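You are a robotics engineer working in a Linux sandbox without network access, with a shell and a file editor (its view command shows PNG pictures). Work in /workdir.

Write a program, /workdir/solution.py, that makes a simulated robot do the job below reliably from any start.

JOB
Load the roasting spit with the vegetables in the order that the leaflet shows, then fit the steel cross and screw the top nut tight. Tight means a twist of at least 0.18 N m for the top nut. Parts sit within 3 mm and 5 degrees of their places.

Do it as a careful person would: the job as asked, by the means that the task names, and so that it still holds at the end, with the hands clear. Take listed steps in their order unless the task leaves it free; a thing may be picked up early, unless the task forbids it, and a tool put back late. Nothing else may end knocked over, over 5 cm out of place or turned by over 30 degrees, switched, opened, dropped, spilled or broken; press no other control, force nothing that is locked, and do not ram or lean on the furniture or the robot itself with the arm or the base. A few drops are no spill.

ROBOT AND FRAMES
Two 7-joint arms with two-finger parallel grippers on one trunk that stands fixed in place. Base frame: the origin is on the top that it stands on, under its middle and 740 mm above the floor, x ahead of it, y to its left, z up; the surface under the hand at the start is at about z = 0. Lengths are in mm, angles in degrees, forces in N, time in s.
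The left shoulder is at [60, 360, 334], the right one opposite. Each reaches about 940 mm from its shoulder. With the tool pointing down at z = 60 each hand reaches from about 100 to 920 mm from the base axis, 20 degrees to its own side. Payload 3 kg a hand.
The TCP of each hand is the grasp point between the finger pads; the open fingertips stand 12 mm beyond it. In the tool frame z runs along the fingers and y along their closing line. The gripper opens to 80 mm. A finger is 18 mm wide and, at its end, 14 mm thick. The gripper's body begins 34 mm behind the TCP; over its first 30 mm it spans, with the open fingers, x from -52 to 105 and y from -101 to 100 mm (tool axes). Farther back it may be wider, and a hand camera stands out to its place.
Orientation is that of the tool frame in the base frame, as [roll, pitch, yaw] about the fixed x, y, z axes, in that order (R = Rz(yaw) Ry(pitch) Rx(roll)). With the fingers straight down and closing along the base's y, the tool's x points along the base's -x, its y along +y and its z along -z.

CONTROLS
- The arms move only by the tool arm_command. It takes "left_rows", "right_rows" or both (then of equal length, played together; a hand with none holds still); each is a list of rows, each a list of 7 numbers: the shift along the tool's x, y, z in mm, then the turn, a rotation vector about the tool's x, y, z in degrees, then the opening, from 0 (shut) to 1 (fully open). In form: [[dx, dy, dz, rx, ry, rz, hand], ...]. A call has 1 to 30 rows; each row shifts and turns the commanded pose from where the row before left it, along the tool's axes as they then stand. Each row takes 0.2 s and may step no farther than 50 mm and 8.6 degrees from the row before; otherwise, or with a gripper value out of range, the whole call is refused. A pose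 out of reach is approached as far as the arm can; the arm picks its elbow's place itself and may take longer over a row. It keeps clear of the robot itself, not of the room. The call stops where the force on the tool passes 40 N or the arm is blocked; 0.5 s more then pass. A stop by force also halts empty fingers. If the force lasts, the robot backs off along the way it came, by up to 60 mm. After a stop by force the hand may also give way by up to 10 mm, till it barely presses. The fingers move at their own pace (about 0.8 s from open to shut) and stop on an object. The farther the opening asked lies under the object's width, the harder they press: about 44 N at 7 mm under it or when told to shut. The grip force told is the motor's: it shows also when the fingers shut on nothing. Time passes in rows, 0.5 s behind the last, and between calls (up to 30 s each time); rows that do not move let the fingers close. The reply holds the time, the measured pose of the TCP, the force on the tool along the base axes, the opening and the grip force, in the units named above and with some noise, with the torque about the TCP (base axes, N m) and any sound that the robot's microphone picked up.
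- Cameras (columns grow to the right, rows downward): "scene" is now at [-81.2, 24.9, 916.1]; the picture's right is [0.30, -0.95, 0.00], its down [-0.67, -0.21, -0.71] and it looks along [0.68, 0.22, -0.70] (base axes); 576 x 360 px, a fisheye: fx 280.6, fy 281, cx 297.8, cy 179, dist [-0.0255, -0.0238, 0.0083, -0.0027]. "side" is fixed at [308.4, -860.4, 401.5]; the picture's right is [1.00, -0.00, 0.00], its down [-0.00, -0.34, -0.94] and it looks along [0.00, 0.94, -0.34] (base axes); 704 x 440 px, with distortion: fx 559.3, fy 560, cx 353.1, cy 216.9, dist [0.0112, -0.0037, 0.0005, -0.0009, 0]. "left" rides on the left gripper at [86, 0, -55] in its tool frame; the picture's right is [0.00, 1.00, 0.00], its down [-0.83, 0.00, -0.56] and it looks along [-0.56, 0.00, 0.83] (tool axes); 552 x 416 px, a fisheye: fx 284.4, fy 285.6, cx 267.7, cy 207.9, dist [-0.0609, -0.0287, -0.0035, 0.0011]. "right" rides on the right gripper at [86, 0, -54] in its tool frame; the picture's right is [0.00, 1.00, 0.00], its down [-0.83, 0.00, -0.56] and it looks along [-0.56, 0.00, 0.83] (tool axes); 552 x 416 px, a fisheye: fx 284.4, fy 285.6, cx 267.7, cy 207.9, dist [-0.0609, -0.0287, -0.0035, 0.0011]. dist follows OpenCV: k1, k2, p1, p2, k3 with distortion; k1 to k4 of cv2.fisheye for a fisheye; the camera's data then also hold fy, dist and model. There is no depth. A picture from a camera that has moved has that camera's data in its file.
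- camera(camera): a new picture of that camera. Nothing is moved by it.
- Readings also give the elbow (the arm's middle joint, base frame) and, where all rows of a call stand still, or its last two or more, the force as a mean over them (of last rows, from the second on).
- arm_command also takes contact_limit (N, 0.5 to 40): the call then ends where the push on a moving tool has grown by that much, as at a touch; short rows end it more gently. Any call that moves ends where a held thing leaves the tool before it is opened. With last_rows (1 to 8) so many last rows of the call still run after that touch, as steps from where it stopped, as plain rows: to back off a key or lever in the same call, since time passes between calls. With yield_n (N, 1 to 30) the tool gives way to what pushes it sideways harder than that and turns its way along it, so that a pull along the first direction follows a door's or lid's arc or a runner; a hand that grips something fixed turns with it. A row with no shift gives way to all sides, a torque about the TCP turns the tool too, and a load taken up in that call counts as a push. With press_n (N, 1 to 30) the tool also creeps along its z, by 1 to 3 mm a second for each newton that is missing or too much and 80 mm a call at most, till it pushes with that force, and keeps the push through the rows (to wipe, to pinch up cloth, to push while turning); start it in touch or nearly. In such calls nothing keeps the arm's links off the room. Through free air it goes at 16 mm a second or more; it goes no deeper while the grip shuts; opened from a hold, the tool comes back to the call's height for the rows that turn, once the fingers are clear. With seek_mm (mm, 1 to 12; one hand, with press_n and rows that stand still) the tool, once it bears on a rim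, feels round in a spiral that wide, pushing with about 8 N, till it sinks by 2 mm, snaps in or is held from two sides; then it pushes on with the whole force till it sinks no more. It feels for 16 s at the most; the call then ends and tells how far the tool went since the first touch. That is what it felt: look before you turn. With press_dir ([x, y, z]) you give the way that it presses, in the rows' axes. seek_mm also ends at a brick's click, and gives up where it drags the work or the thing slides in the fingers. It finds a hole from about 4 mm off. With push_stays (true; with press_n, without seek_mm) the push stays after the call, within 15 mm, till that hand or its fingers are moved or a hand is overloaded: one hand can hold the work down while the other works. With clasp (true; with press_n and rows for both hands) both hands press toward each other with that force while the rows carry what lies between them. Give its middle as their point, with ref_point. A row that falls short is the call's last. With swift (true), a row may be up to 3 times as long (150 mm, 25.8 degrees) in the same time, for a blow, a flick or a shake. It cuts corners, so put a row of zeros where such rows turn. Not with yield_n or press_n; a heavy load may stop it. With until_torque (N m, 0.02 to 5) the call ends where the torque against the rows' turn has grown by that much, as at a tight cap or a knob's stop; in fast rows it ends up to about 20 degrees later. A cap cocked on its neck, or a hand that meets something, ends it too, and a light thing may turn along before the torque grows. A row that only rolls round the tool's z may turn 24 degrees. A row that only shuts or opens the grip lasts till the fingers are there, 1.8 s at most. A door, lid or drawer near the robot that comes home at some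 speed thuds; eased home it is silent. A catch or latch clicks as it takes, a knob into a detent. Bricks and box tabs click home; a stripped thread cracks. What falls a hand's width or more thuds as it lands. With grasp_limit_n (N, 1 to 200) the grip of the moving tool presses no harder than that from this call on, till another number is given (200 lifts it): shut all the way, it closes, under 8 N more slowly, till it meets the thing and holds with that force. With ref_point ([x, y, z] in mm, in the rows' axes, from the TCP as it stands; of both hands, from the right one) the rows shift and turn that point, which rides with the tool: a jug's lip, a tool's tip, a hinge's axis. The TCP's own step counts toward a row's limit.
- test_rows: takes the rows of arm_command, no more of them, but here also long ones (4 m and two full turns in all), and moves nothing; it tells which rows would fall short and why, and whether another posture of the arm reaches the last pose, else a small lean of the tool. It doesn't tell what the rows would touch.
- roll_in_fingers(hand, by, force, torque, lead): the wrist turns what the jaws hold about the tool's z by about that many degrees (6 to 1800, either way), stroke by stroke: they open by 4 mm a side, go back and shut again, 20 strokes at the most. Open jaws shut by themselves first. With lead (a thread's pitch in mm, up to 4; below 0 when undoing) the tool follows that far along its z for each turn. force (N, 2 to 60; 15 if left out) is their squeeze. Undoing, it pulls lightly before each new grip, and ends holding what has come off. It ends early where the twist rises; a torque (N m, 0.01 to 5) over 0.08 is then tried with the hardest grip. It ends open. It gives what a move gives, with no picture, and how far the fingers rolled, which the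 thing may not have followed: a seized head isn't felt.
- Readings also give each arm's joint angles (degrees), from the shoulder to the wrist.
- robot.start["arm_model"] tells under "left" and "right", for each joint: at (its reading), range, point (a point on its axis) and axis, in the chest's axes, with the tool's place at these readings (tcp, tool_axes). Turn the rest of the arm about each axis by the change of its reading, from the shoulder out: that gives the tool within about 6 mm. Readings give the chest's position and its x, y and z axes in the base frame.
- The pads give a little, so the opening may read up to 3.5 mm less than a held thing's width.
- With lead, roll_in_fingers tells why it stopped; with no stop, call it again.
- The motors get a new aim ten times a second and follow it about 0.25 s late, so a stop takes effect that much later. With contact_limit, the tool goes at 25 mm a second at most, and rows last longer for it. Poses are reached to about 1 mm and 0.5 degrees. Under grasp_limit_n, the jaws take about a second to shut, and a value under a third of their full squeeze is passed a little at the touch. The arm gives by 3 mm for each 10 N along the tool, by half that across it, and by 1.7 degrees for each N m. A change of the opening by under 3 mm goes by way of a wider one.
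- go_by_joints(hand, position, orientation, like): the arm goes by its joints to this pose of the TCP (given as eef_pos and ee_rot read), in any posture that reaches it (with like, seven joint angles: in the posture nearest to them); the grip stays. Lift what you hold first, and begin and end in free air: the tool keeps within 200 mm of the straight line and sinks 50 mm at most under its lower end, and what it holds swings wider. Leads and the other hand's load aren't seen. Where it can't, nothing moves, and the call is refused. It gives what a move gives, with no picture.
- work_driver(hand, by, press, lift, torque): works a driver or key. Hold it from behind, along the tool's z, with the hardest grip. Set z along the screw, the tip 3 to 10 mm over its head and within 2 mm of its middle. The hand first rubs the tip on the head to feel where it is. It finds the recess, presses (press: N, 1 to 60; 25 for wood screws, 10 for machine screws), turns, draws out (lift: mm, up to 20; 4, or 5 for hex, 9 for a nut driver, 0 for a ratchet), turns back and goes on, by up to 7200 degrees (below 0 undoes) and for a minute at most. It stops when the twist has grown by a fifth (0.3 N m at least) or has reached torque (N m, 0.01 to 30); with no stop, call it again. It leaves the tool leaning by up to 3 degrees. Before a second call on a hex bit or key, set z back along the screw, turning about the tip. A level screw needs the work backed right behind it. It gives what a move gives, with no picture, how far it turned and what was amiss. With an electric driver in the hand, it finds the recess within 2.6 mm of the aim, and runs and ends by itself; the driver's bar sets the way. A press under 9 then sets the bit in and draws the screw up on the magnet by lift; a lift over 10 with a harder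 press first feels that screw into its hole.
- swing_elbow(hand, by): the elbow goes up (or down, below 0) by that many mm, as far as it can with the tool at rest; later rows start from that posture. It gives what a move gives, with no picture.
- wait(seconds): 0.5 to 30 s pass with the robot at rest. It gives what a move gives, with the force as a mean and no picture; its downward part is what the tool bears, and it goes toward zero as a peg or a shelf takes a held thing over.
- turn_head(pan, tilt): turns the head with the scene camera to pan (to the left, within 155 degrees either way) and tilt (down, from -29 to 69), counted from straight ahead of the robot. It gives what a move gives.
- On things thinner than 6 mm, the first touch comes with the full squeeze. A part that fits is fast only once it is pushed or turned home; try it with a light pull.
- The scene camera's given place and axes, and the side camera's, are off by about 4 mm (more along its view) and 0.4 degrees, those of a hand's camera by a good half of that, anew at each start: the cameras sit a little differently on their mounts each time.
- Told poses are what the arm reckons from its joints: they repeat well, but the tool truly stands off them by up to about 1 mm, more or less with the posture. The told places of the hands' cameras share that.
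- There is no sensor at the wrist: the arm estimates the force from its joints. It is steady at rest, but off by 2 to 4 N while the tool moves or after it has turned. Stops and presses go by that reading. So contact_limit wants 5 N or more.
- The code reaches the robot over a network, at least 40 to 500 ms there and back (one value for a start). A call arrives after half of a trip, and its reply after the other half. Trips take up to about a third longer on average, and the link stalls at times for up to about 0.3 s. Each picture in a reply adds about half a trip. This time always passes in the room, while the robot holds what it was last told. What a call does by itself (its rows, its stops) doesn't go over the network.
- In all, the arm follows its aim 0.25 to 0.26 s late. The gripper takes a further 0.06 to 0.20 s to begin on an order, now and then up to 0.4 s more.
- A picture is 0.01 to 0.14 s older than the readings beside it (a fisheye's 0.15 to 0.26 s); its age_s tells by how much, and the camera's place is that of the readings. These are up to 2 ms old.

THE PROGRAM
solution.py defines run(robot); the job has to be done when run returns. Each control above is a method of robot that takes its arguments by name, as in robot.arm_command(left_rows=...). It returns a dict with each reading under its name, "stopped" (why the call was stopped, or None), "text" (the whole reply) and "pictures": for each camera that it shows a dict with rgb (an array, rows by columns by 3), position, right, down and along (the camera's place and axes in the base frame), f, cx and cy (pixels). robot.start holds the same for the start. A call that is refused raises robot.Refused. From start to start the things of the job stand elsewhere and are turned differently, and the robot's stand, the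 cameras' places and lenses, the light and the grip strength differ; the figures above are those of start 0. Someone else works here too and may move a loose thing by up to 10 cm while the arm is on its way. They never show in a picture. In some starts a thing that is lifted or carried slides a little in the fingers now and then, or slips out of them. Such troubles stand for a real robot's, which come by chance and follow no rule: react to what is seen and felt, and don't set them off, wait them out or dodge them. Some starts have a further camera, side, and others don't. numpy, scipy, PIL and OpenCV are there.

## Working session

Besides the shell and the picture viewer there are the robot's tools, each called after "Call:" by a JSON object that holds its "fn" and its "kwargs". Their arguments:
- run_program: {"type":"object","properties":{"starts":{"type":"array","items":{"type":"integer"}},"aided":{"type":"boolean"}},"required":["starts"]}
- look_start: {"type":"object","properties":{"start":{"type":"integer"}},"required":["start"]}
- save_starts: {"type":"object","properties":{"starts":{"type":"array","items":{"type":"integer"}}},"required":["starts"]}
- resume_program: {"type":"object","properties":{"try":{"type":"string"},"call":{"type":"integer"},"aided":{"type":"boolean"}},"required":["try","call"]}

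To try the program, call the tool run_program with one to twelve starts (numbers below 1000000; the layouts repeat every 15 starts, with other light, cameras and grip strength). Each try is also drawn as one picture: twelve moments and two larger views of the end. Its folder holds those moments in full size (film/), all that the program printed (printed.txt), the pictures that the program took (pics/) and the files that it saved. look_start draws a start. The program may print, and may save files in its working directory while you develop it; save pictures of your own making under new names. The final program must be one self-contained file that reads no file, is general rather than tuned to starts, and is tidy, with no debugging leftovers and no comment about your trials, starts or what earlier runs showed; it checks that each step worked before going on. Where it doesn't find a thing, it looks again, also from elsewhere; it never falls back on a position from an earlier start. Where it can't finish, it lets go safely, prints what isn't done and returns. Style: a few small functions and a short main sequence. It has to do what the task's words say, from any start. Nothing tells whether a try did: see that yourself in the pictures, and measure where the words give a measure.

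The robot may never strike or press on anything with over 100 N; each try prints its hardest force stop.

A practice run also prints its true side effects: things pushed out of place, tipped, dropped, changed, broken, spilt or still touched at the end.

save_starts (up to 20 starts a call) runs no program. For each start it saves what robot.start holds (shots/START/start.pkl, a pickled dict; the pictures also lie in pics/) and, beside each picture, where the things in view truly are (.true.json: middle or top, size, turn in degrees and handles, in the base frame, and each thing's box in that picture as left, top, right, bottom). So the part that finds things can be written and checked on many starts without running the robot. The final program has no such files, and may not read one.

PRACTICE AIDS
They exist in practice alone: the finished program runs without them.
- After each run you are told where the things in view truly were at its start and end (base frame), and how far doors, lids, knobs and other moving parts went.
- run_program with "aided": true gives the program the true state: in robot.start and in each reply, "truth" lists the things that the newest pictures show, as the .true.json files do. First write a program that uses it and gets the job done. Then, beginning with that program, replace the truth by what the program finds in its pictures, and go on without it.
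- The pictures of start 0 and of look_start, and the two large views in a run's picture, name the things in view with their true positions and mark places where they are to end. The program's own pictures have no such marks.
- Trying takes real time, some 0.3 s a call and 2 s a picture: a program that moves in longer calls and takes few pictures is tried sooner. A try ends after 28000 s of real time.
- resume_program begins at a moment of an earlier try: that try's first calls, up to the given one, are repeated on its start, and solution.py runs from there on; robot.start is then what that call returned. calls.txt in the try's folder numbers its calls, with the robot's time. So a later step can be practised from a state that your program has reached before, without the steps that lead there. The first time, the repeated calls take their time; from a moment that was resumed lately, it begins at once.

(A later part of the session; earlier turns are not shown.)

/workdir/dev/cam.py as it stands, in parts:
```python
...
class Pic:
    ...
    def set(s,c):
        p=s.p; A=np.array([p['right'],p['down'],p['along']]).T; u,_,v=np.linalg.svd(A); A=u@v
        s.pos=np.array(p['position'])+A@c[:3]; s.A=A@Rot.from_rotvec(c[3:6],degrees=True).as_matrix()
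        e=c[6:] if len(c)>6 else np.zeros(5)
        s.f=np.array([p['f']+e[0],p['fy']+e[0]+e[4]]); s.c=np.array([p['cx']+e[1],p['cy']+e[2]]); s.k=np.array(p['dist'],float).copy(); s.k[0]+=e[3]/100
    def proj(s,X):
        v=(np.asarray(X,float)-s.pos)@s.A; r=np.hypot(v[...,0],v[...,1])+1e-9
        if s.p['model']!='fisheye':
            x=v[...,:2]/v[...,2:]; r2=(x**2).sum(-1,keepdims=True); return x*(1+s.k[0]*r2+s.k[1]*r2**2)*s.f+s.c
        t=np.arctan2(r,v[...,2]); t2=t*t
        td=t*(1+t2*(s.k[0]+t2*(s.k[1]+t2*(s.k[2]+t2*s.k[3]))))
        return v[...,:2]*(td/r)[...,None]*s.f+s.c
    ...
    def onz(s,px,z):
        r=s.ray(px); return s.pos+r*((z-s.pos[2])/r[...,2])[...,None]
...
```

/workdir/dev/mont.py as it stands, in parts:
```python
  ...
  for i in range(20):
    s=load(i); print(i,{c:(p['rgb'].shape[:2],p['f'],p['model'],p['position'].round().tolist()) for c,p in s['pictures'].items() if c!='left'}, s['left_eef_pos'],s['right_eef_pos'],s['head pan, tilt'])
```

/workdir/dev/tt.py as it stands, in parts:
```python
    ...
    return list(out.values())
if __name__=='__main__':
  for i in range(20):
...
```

View /workdir/v/a.png

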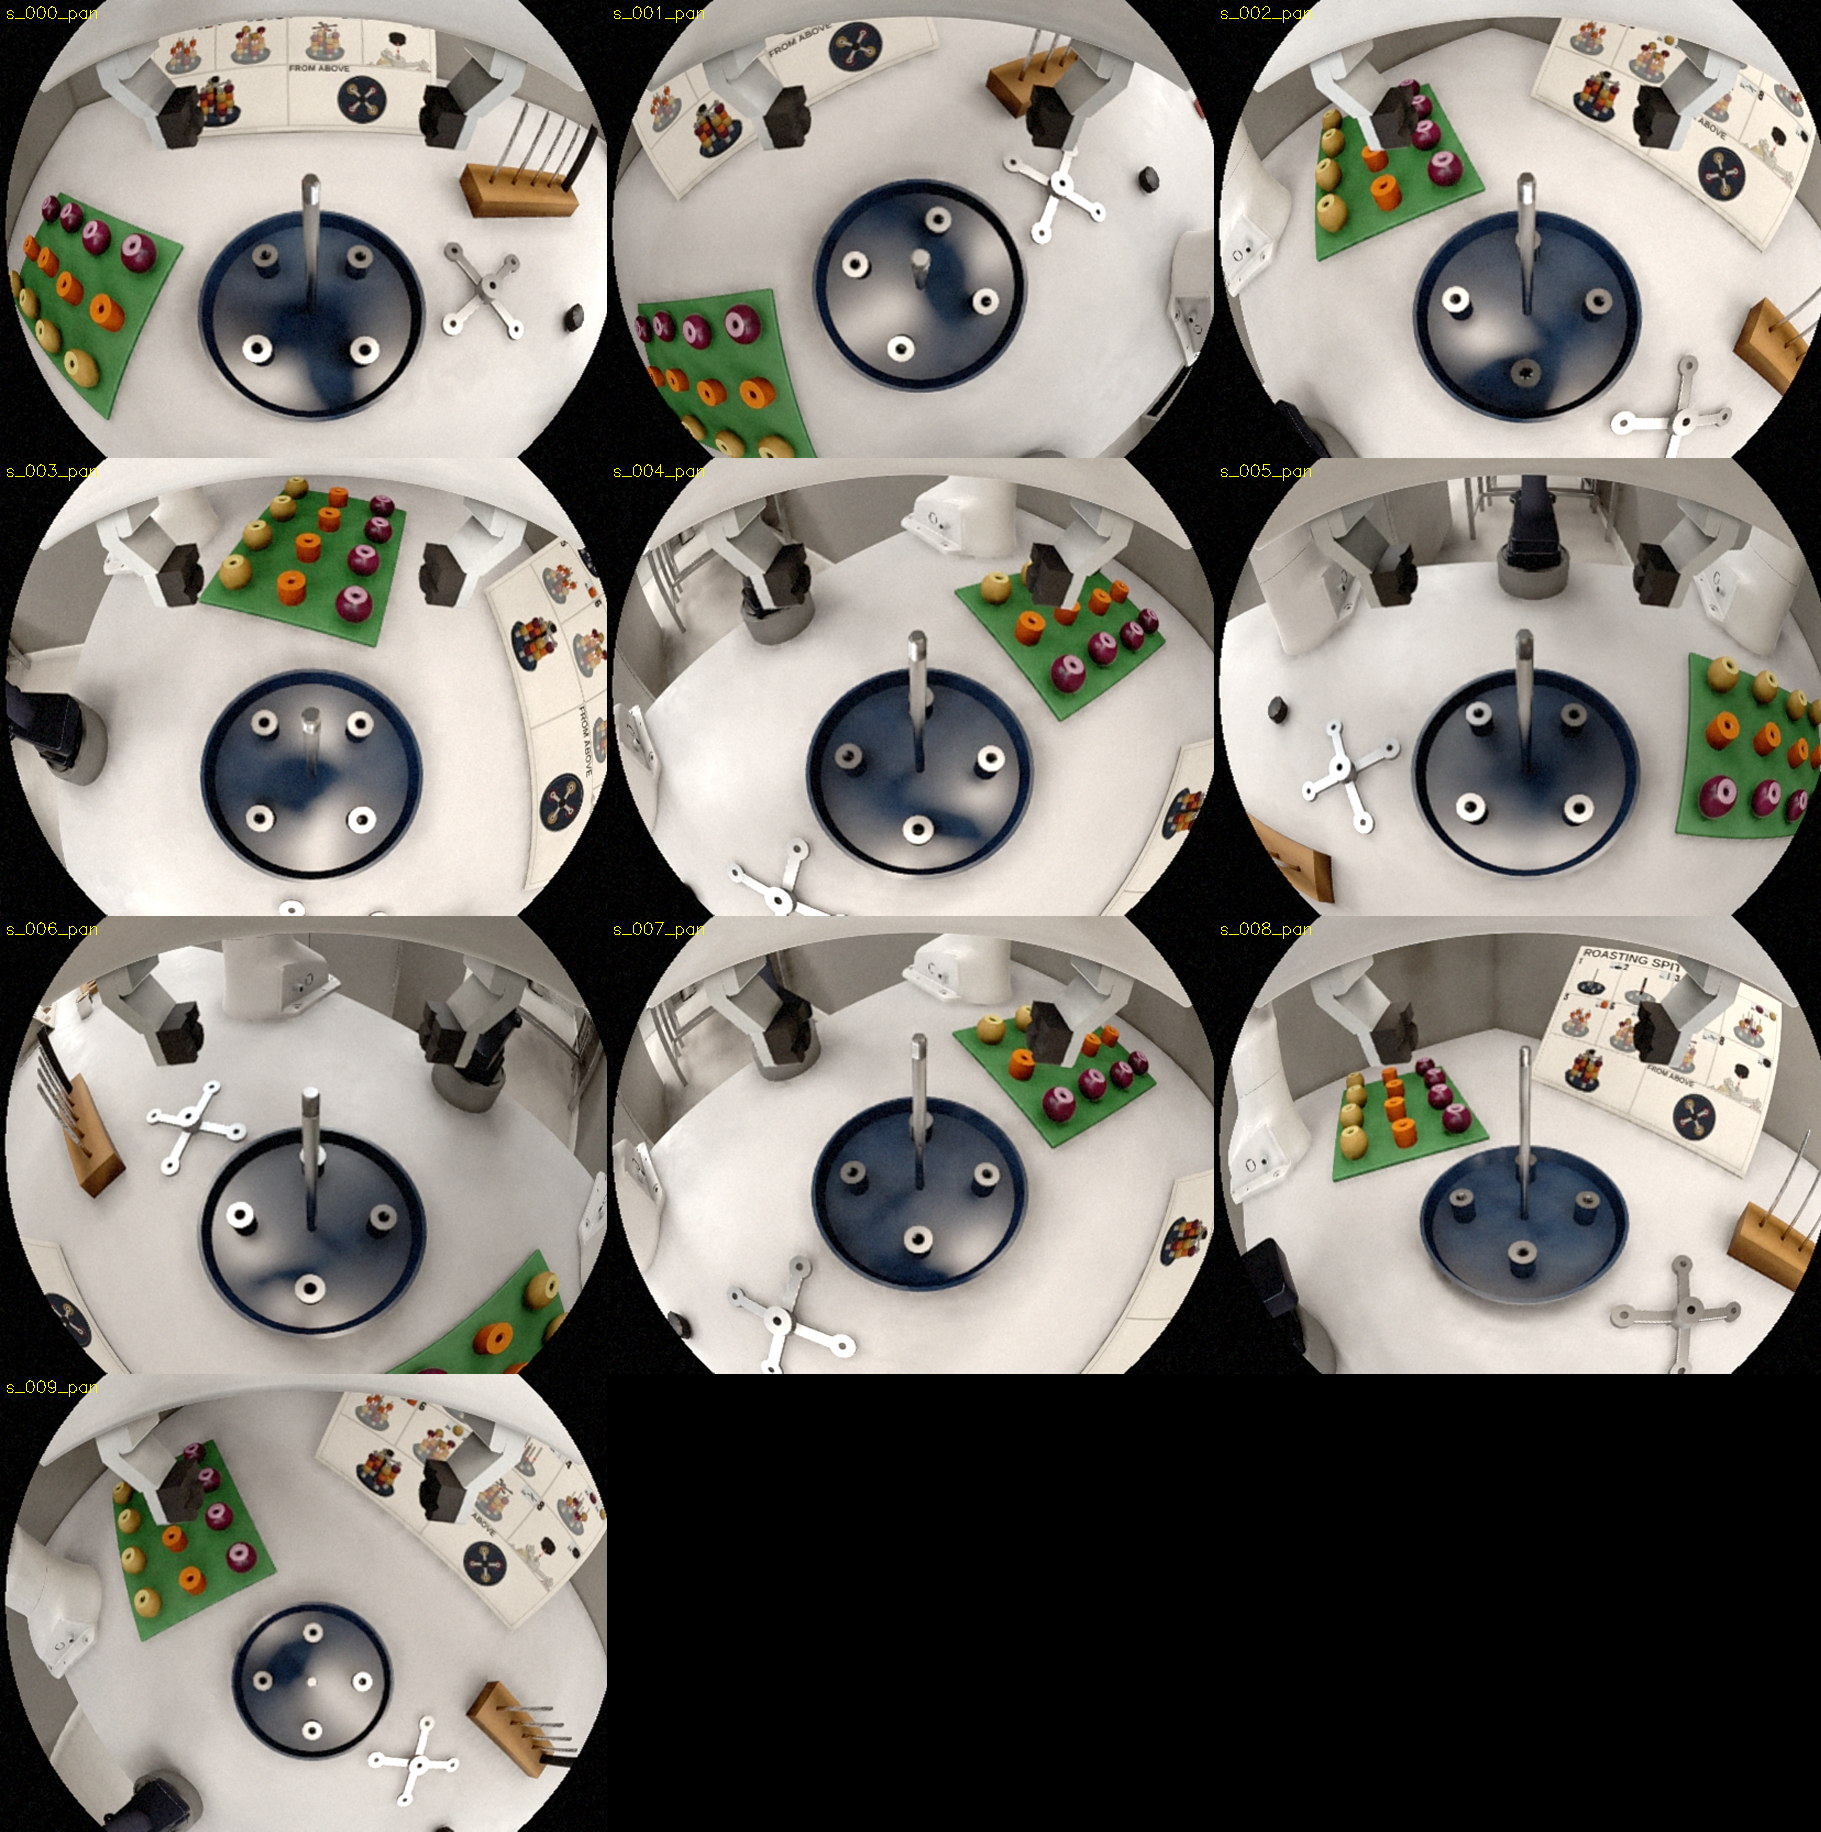

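View /workdir/v/b.png

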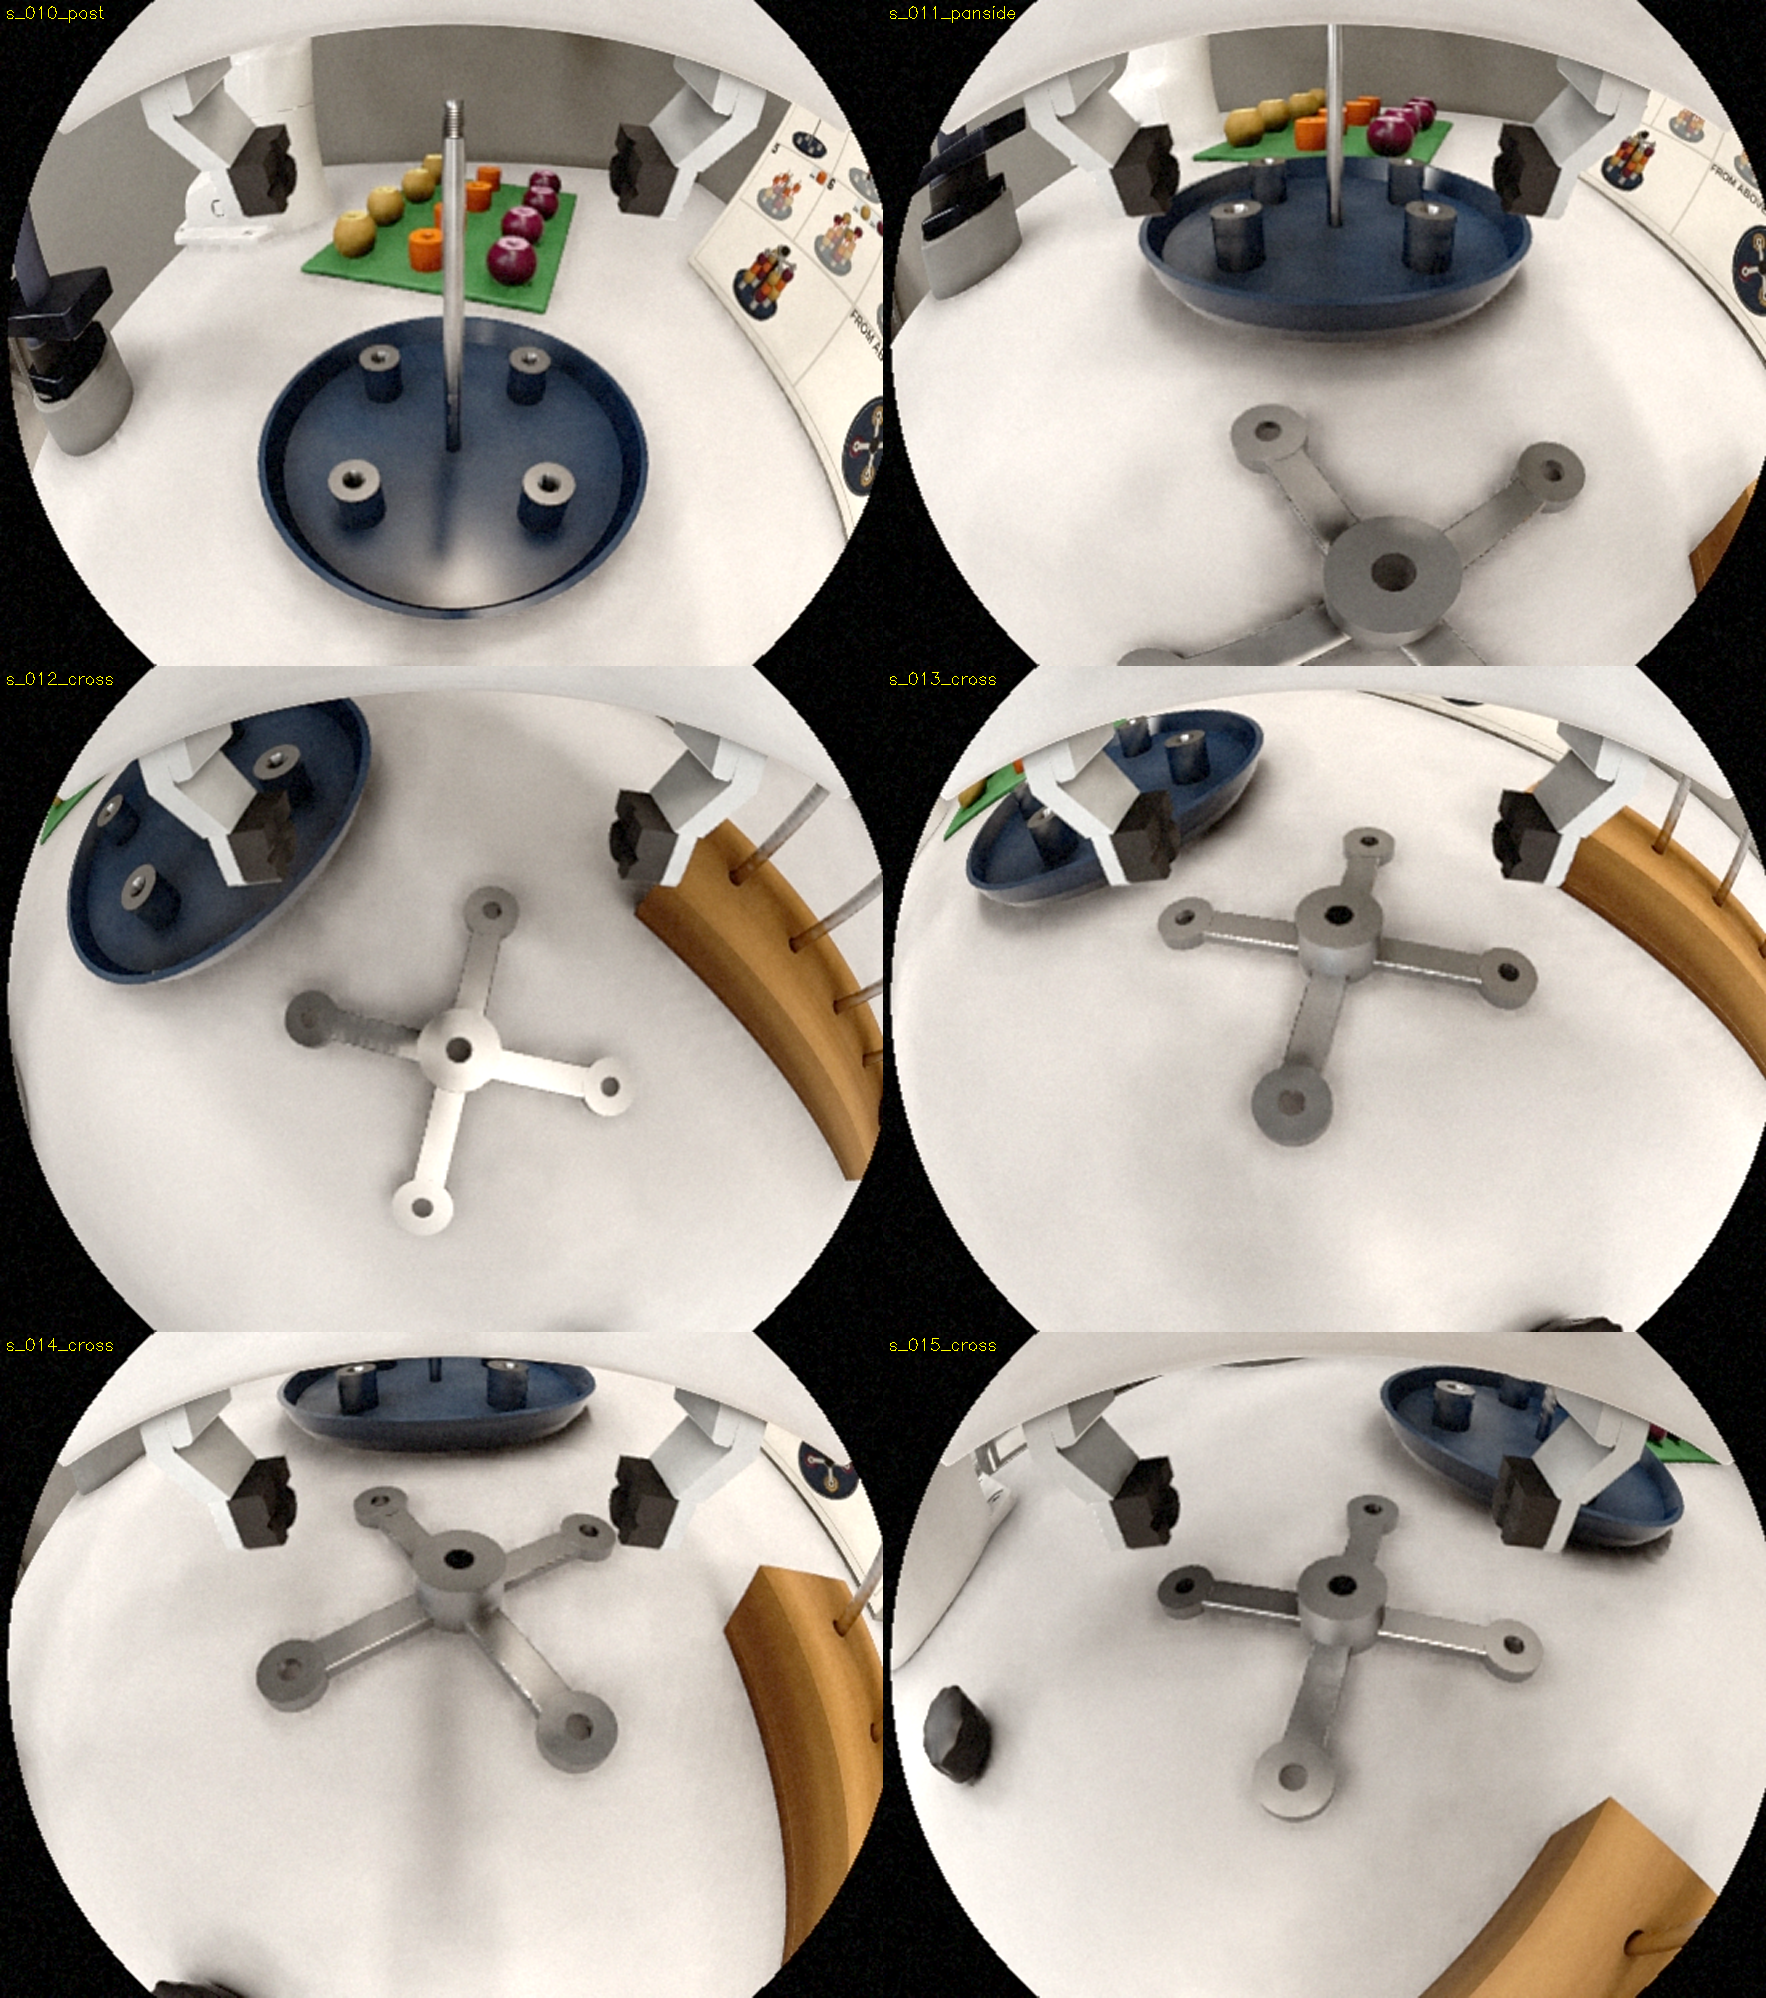

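View /workdir/v/c.png

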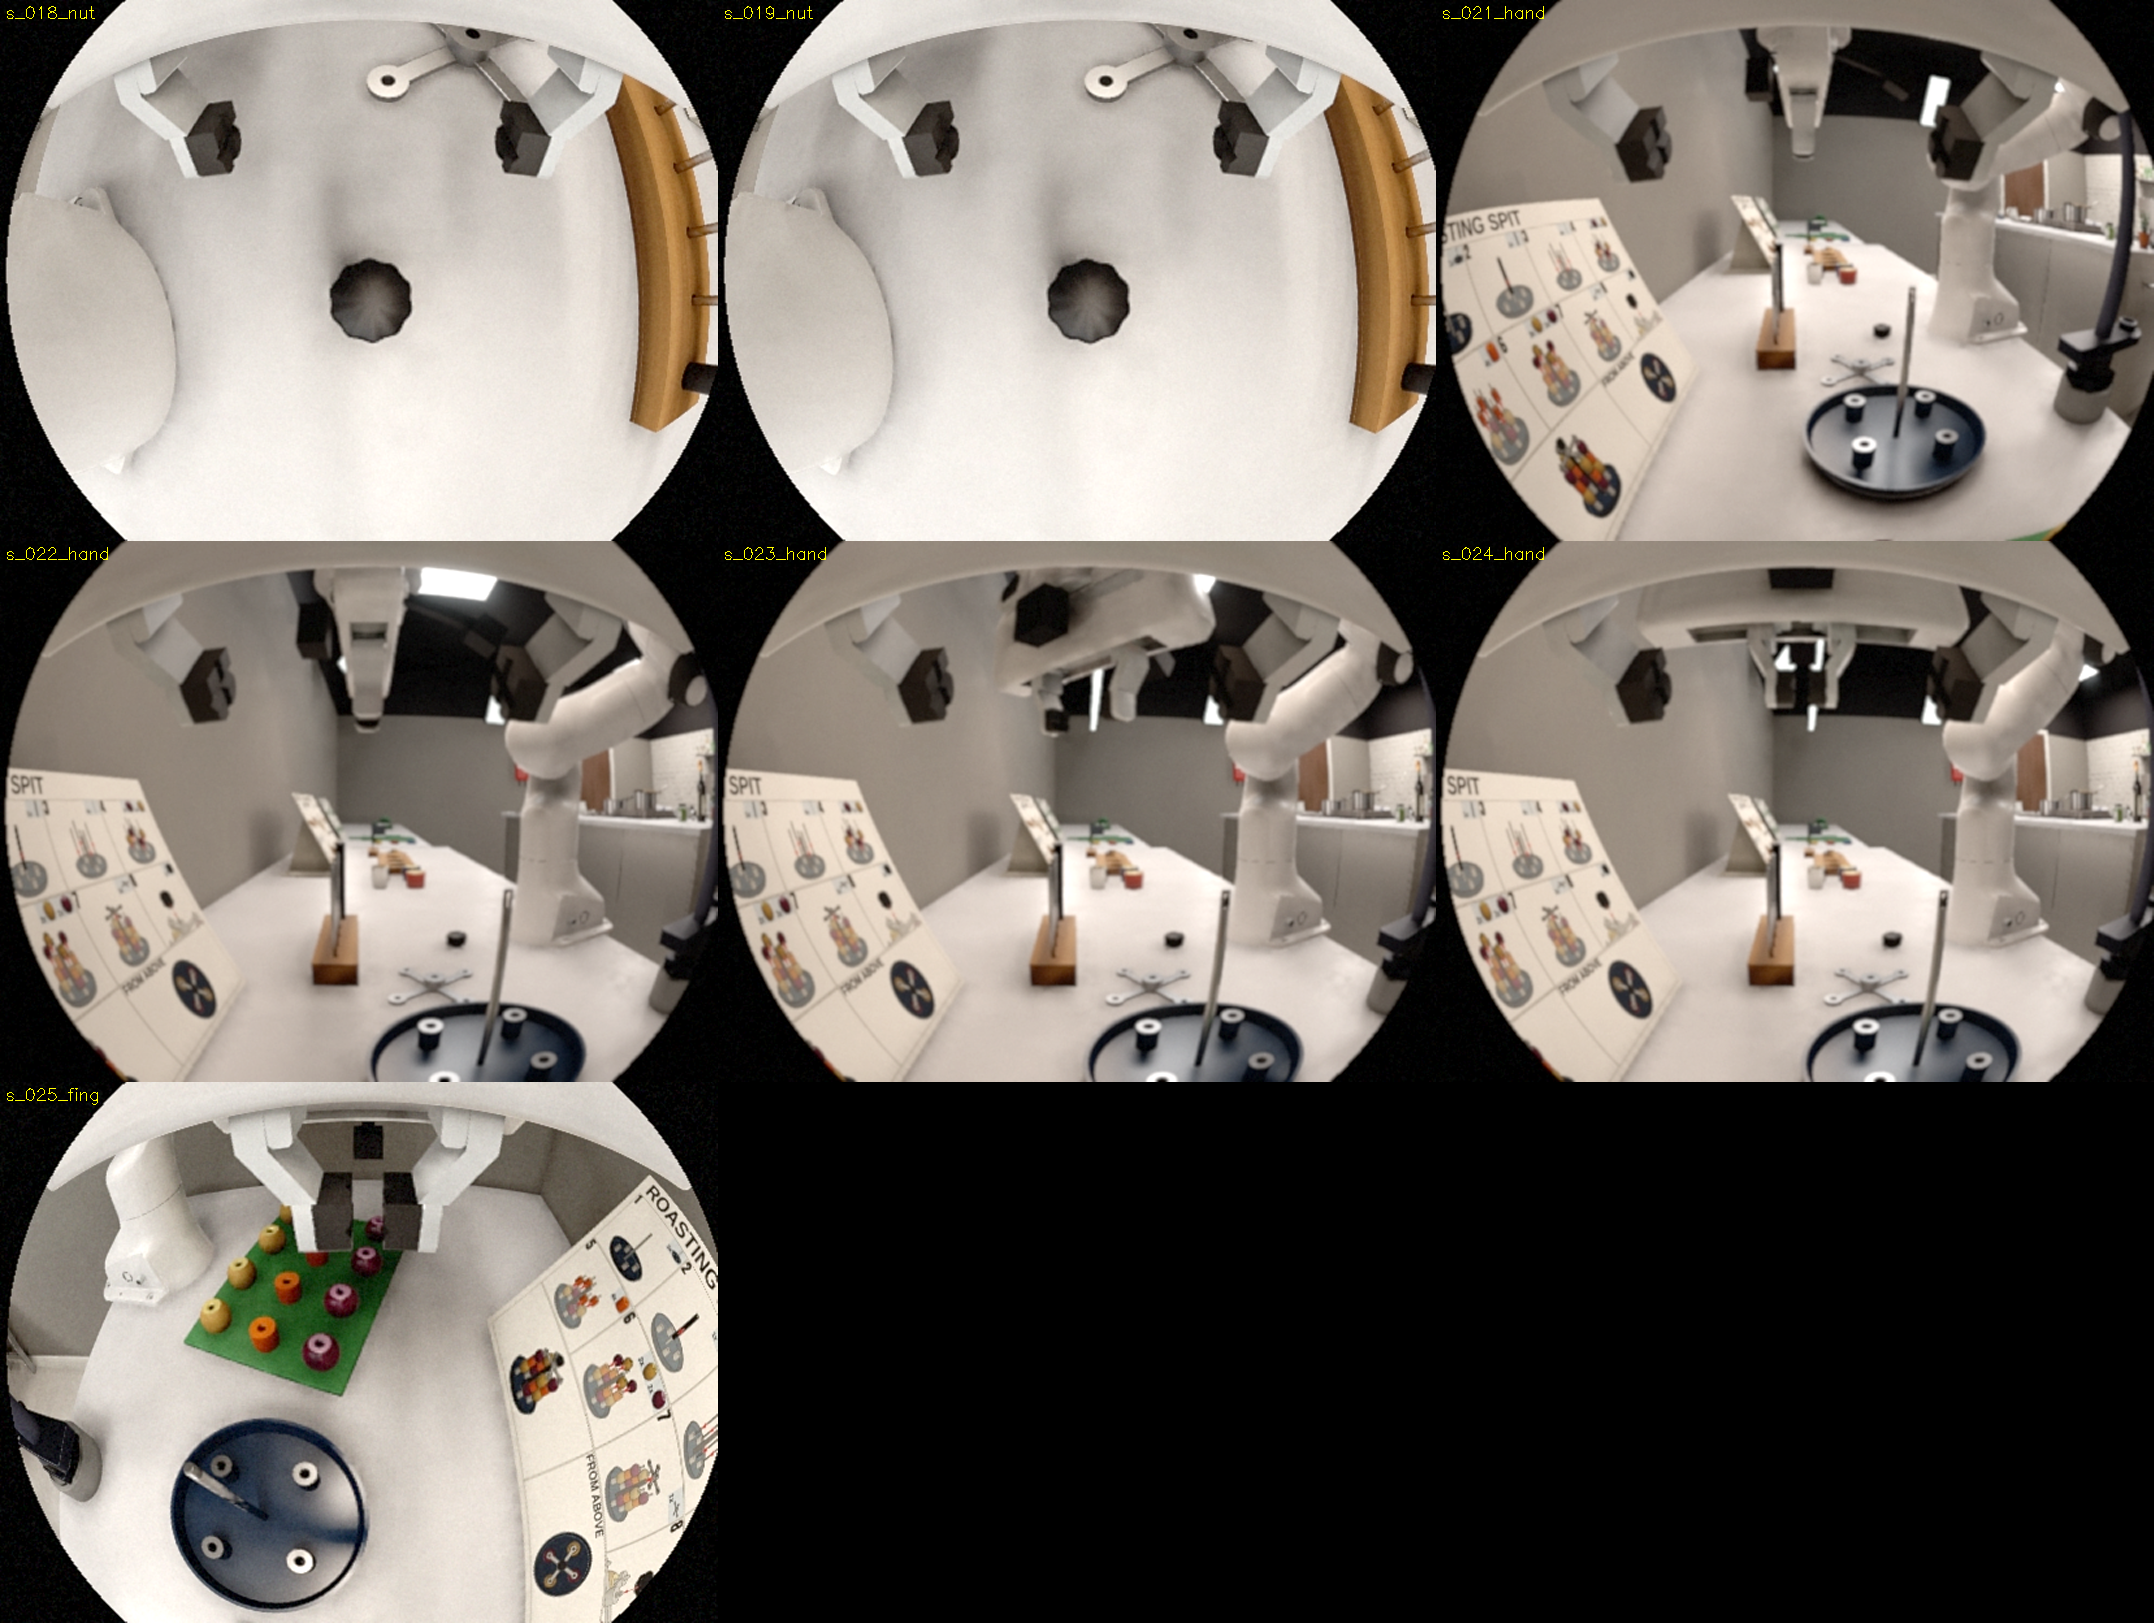

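```bash
cd /workdir; cat > dev/ba1.py <<'E'
import sys; sys.path.insert(0,'/workdir/dev')
from cam import *
from scipy.optimize import least_squares
from scipy.ndimage import map_coordinates
fs=sorted(glob.glob('/workdir/runs/003_start0/s_0*.pkl'))
P=[Pic(f) for f in fs[:21]]
def edges(p,X,N,span,sign=0,col=False):
    a=p.proj(X); n=p.proj(X+0.1*N)-a; n/=np.linalg.norm(n,axis=1,keepdims=True)
    t=np.arange(-span-1,span+1.01,0.25); q=a[:,None]+t[None,:,None]*n[:,None]
    g=(p.rgb.astype(float).mean(2)/255)**GAM
    v=map_coordinates(g,[q[...,1],q[...,0]],order=3)
    d=v[:,4:]-v[:,:-4]; t=t[2:-2]; d=np.abs(d) if sign==0 else sign*d
    k=d[:,1:-1].argmax(1)+1; i=np.arange(len(k)); l,m,r=d[i,k-1],d[i,k],d[i,k+1]
    o=t[k]+0.25*np.clip(0.5*(l-r)/(l-2*m+r-1e-12),-1,1)
    return a+o[:,None]*n,m
GAM=float(sys.argv[1]) if len(sys.argv)>1 else 1.0
ang=np.arange(24)*np.pi/12; U=np.c_[np.cos(ang),np.sin(ang),0*ang]
ang2=np.arange(72)*np.pi/36; U2=np.c_[np.cos(ang2),np.sin(ang2),0*ang2]
def socks(x): 
    a=np.radians(x[2]+45+90*np.arange(4)); return np.c_[x[0]+x[3]*np.cos(a),x[1]+x[3]*np.sin(a),np.full(4,x[4])]
if __name__=='__main__':
  x=np.r_[282,-10,-1,56,36,10.5,99,22,np.zeros(11)]
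  for it,span in enumerate([5,3,2,1.5]):
    obs=[]
    for i,p in enumerate(P[:11]):
        p.set(x[8:])
        for k,s in enumerate(socks(x)):
            e,m=edges(p,s+x[5]*U,U,span,-1); obs.append((i,k,e[m>0.02]))
        e,m=edges(p,np.r_[x[:2],x[7]]+x[6]*U2,U2,span,1)
        if i not in(8,10): obs.append((i,4,e[m>0.02]))
    def res(x,split=False):
        out=[]
        for p in P: p.set(x[8:])
        S=socks(x)
        for i,k,e in obs:
            c,r=(S[k],x[5]) if k<4 else (np.r_[x[:2],x[7]],x[6])
            d=P[i].onz(e,c[2])-c; n=np.linalg.norm(d,axis=1)
            out.append(n-r)
            if split and len(n)>5:
                A=np.c_[d[:,:2]/n[:,None],np.ones(len(n))]; print(i,k,len(n),least_squares(lambda y:A@y-(n-r),np.zeros(3),loss='cauchy',f_scale=.2).x)
        return np.concatenate(out+[x[14:]*(100 if it<3 else .01)])
    r=least_squares(res,x,loss='cauchy',f_scale=0.4); x=r.x; print(x,np.median(abs(r.fun)))
    if it==2: res(x,True); np.save('/workdir/dev/c0.npy',x[8:14])
  print([(p.A.T@Rot.from_euler('xyz',p.d['right_ee_rot'],degrees=True).as_matrix())[2] for p in P[:3]])
  for p in P[:8]:
    R=Rot.from_euler('xyz',p.d['right_ee_rot'],degrees=True).as_matrix(); p.set(np.zeros(6)); print(R.T@(p.pos-p.d['right_eef_pos']),Rot.from_matrix(R.T@p.A).as_euler('xyz',degrees=True))
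E
python3 dev/ba1.py
```

```text
[282.22  -9.63  -0.73  57.9   38.33  11.17  98.57  27.22  -0.66   0.36   0.41  -0.19   0.23  -0.12   0.     0.     0.    -0.    -0.  ] 0.19699024330899562
[282.23  -9.62  -0.75  57.95  38.22  11.18  98.67  27.11  -0.73   0.18   0.25  -0.23   0.24  -0.11  -0.     0.     0.    -0.    -0.  ] 0.1923351076201758
[282.24  -9.63  -0.73  57.93  38.24  11.17  98.68  27.09  -0.73   0.16   0.34  -0.23   0.24  -0.12   0.     0.     0.    -0.    -0.  ] 0.17354034376350924
0 0 24 [ 0.1  -0.02 -0.03]
0 1 24 [-0.09 -0.15 -0.01]
0 2 24 [-0.01  0.03 -0.06]
0 3 24 [ 0.07 -0.16 -0.  ]
0 4 63 [ 0.07 -0.07  0.07]
1 0 24 [-0.01 -0.05  0.05]
1 1 24 [ 0.01 -0.21  0.  ]
1 2 24 [-0.15  0.   -0.  ]
1 3 24 [-0.12 -0.23 -0.07]
1 4 71 [ 0.05 -0.06  0.06]
2 0 19 [-0.23 -0.03  0.15]
2 1 24 [-0.17  0.08 -0.01]
2 2 24 [-0.25  0.01 -0.08]
2 3 24 [-0.21  0.05 -0.11]
2 4 71 [-0.02  0.18 -0.01]
3 0 24 [ 0.02 -0.19  0.02]
3 1 24 [ 0.07 -0.23  0.07]
3 2 24 [ 0.1  -0.11  0.02]
3 3 24 [-0.1  -0.09 -0.03]
3 4 70 [-0.03 -0.17 -0.02]
4 0 24 [-0.24  0.03  0.04]
4 1 18 [ 0.   -0.17 -0.14]
4 2 24 [-0.18  0.04 -0.07]
4 3 24 [-0.12  0.09 -0.04]
4 4 67 [-0.09  0.03 -0.08]
5 0 24 [-0.06  0.11  0.02]
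5 1 24 [ 0.13  0.18 -0.09]
5 2 24 [-0.06  0.07  0.11]
5 3 24 [ 0.02  0.21 -0.05]
5 4 56 [ 0.1 -0.  -0. ]
6 0 24 [ 0.01 -0.08 -0.04]
6 1 24 [ 0.18  0.   -0.16]
6 2 17 [-0.08 -0.06  0.21]
6 3 24 [0.02 0.04 0.1 ]
6 4 63 [ 0.09 -0.1   0.08]
7 0 24 [-0.04 -0.03  0.04]
7 1 20 [-0.04 -0.23  0.39]
7 2 24 [ 0.16 -0.06 -0.05]
7 3 24 [ 0.09 -0.11  0.04]
7 4 71 [ 0.05 -0.07 -0.01]
8 0 22 [-0.36 -0.16  0.05]
8 1 24 [-0.63 -0.22 -0.16]
8 2 24 [-0.75 -0.16 -0.1 ]
8 3 24 [-0.39  0.08 -0.05]
9 0 24 [0.03 0.05 0.12]
9 1 24 [-0.08  0.05  0.19]
9 2 24 [0.13 0.14 0.19]
9 3 24 [ 0.24 -0.08 -0.09]
9 4 72 [ 0.16 -0.04 -0.04]
10 0 24 [0.33 0.53 0.05]
10 1 24 [0.23 0.3  0.08]
10 2 24 [ 0.1   0.24 -0.05]
10 3 24 [ 0.07  0.22 -0.09]
[282.24  -9.64  -0.72  57.88  38.24  11.16  98.68  27.    -0.69   0.01   0.63   0.05   0.56  -0.11   0.13   1.58  -1.48  -0.43  -0.14] 0.17135618523990104
[array([-0.56,  0.01,  0.83]), array([-0.56,  0.01,  0.83]), array([-0.56,  0.01,  0.83])]
[ 85.59   0.85 -55.15] [-34.32  -0.1   90.02]
[ 86.03   0.73 -55.21] [-34.26   0.02  90.04]
[ 85.09   0.52 -54.95] [-34.27  -0.08  90.05]
[ 85.27  -0.25 -55.26] [-34.2   -0.02  90.01]
[ 84.95  -0.4  -55.45] [-34.1   -0.05  90.04]
[ 85.6   -0.55 -55.05] [-34.15   0.08  90.09]
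[ 86.13  -0.51 -55.  ] [-34.2    0.08  90.03]
[ 85.14  -0.69 -55.3 ] [-34.14   0.    90.03]
```

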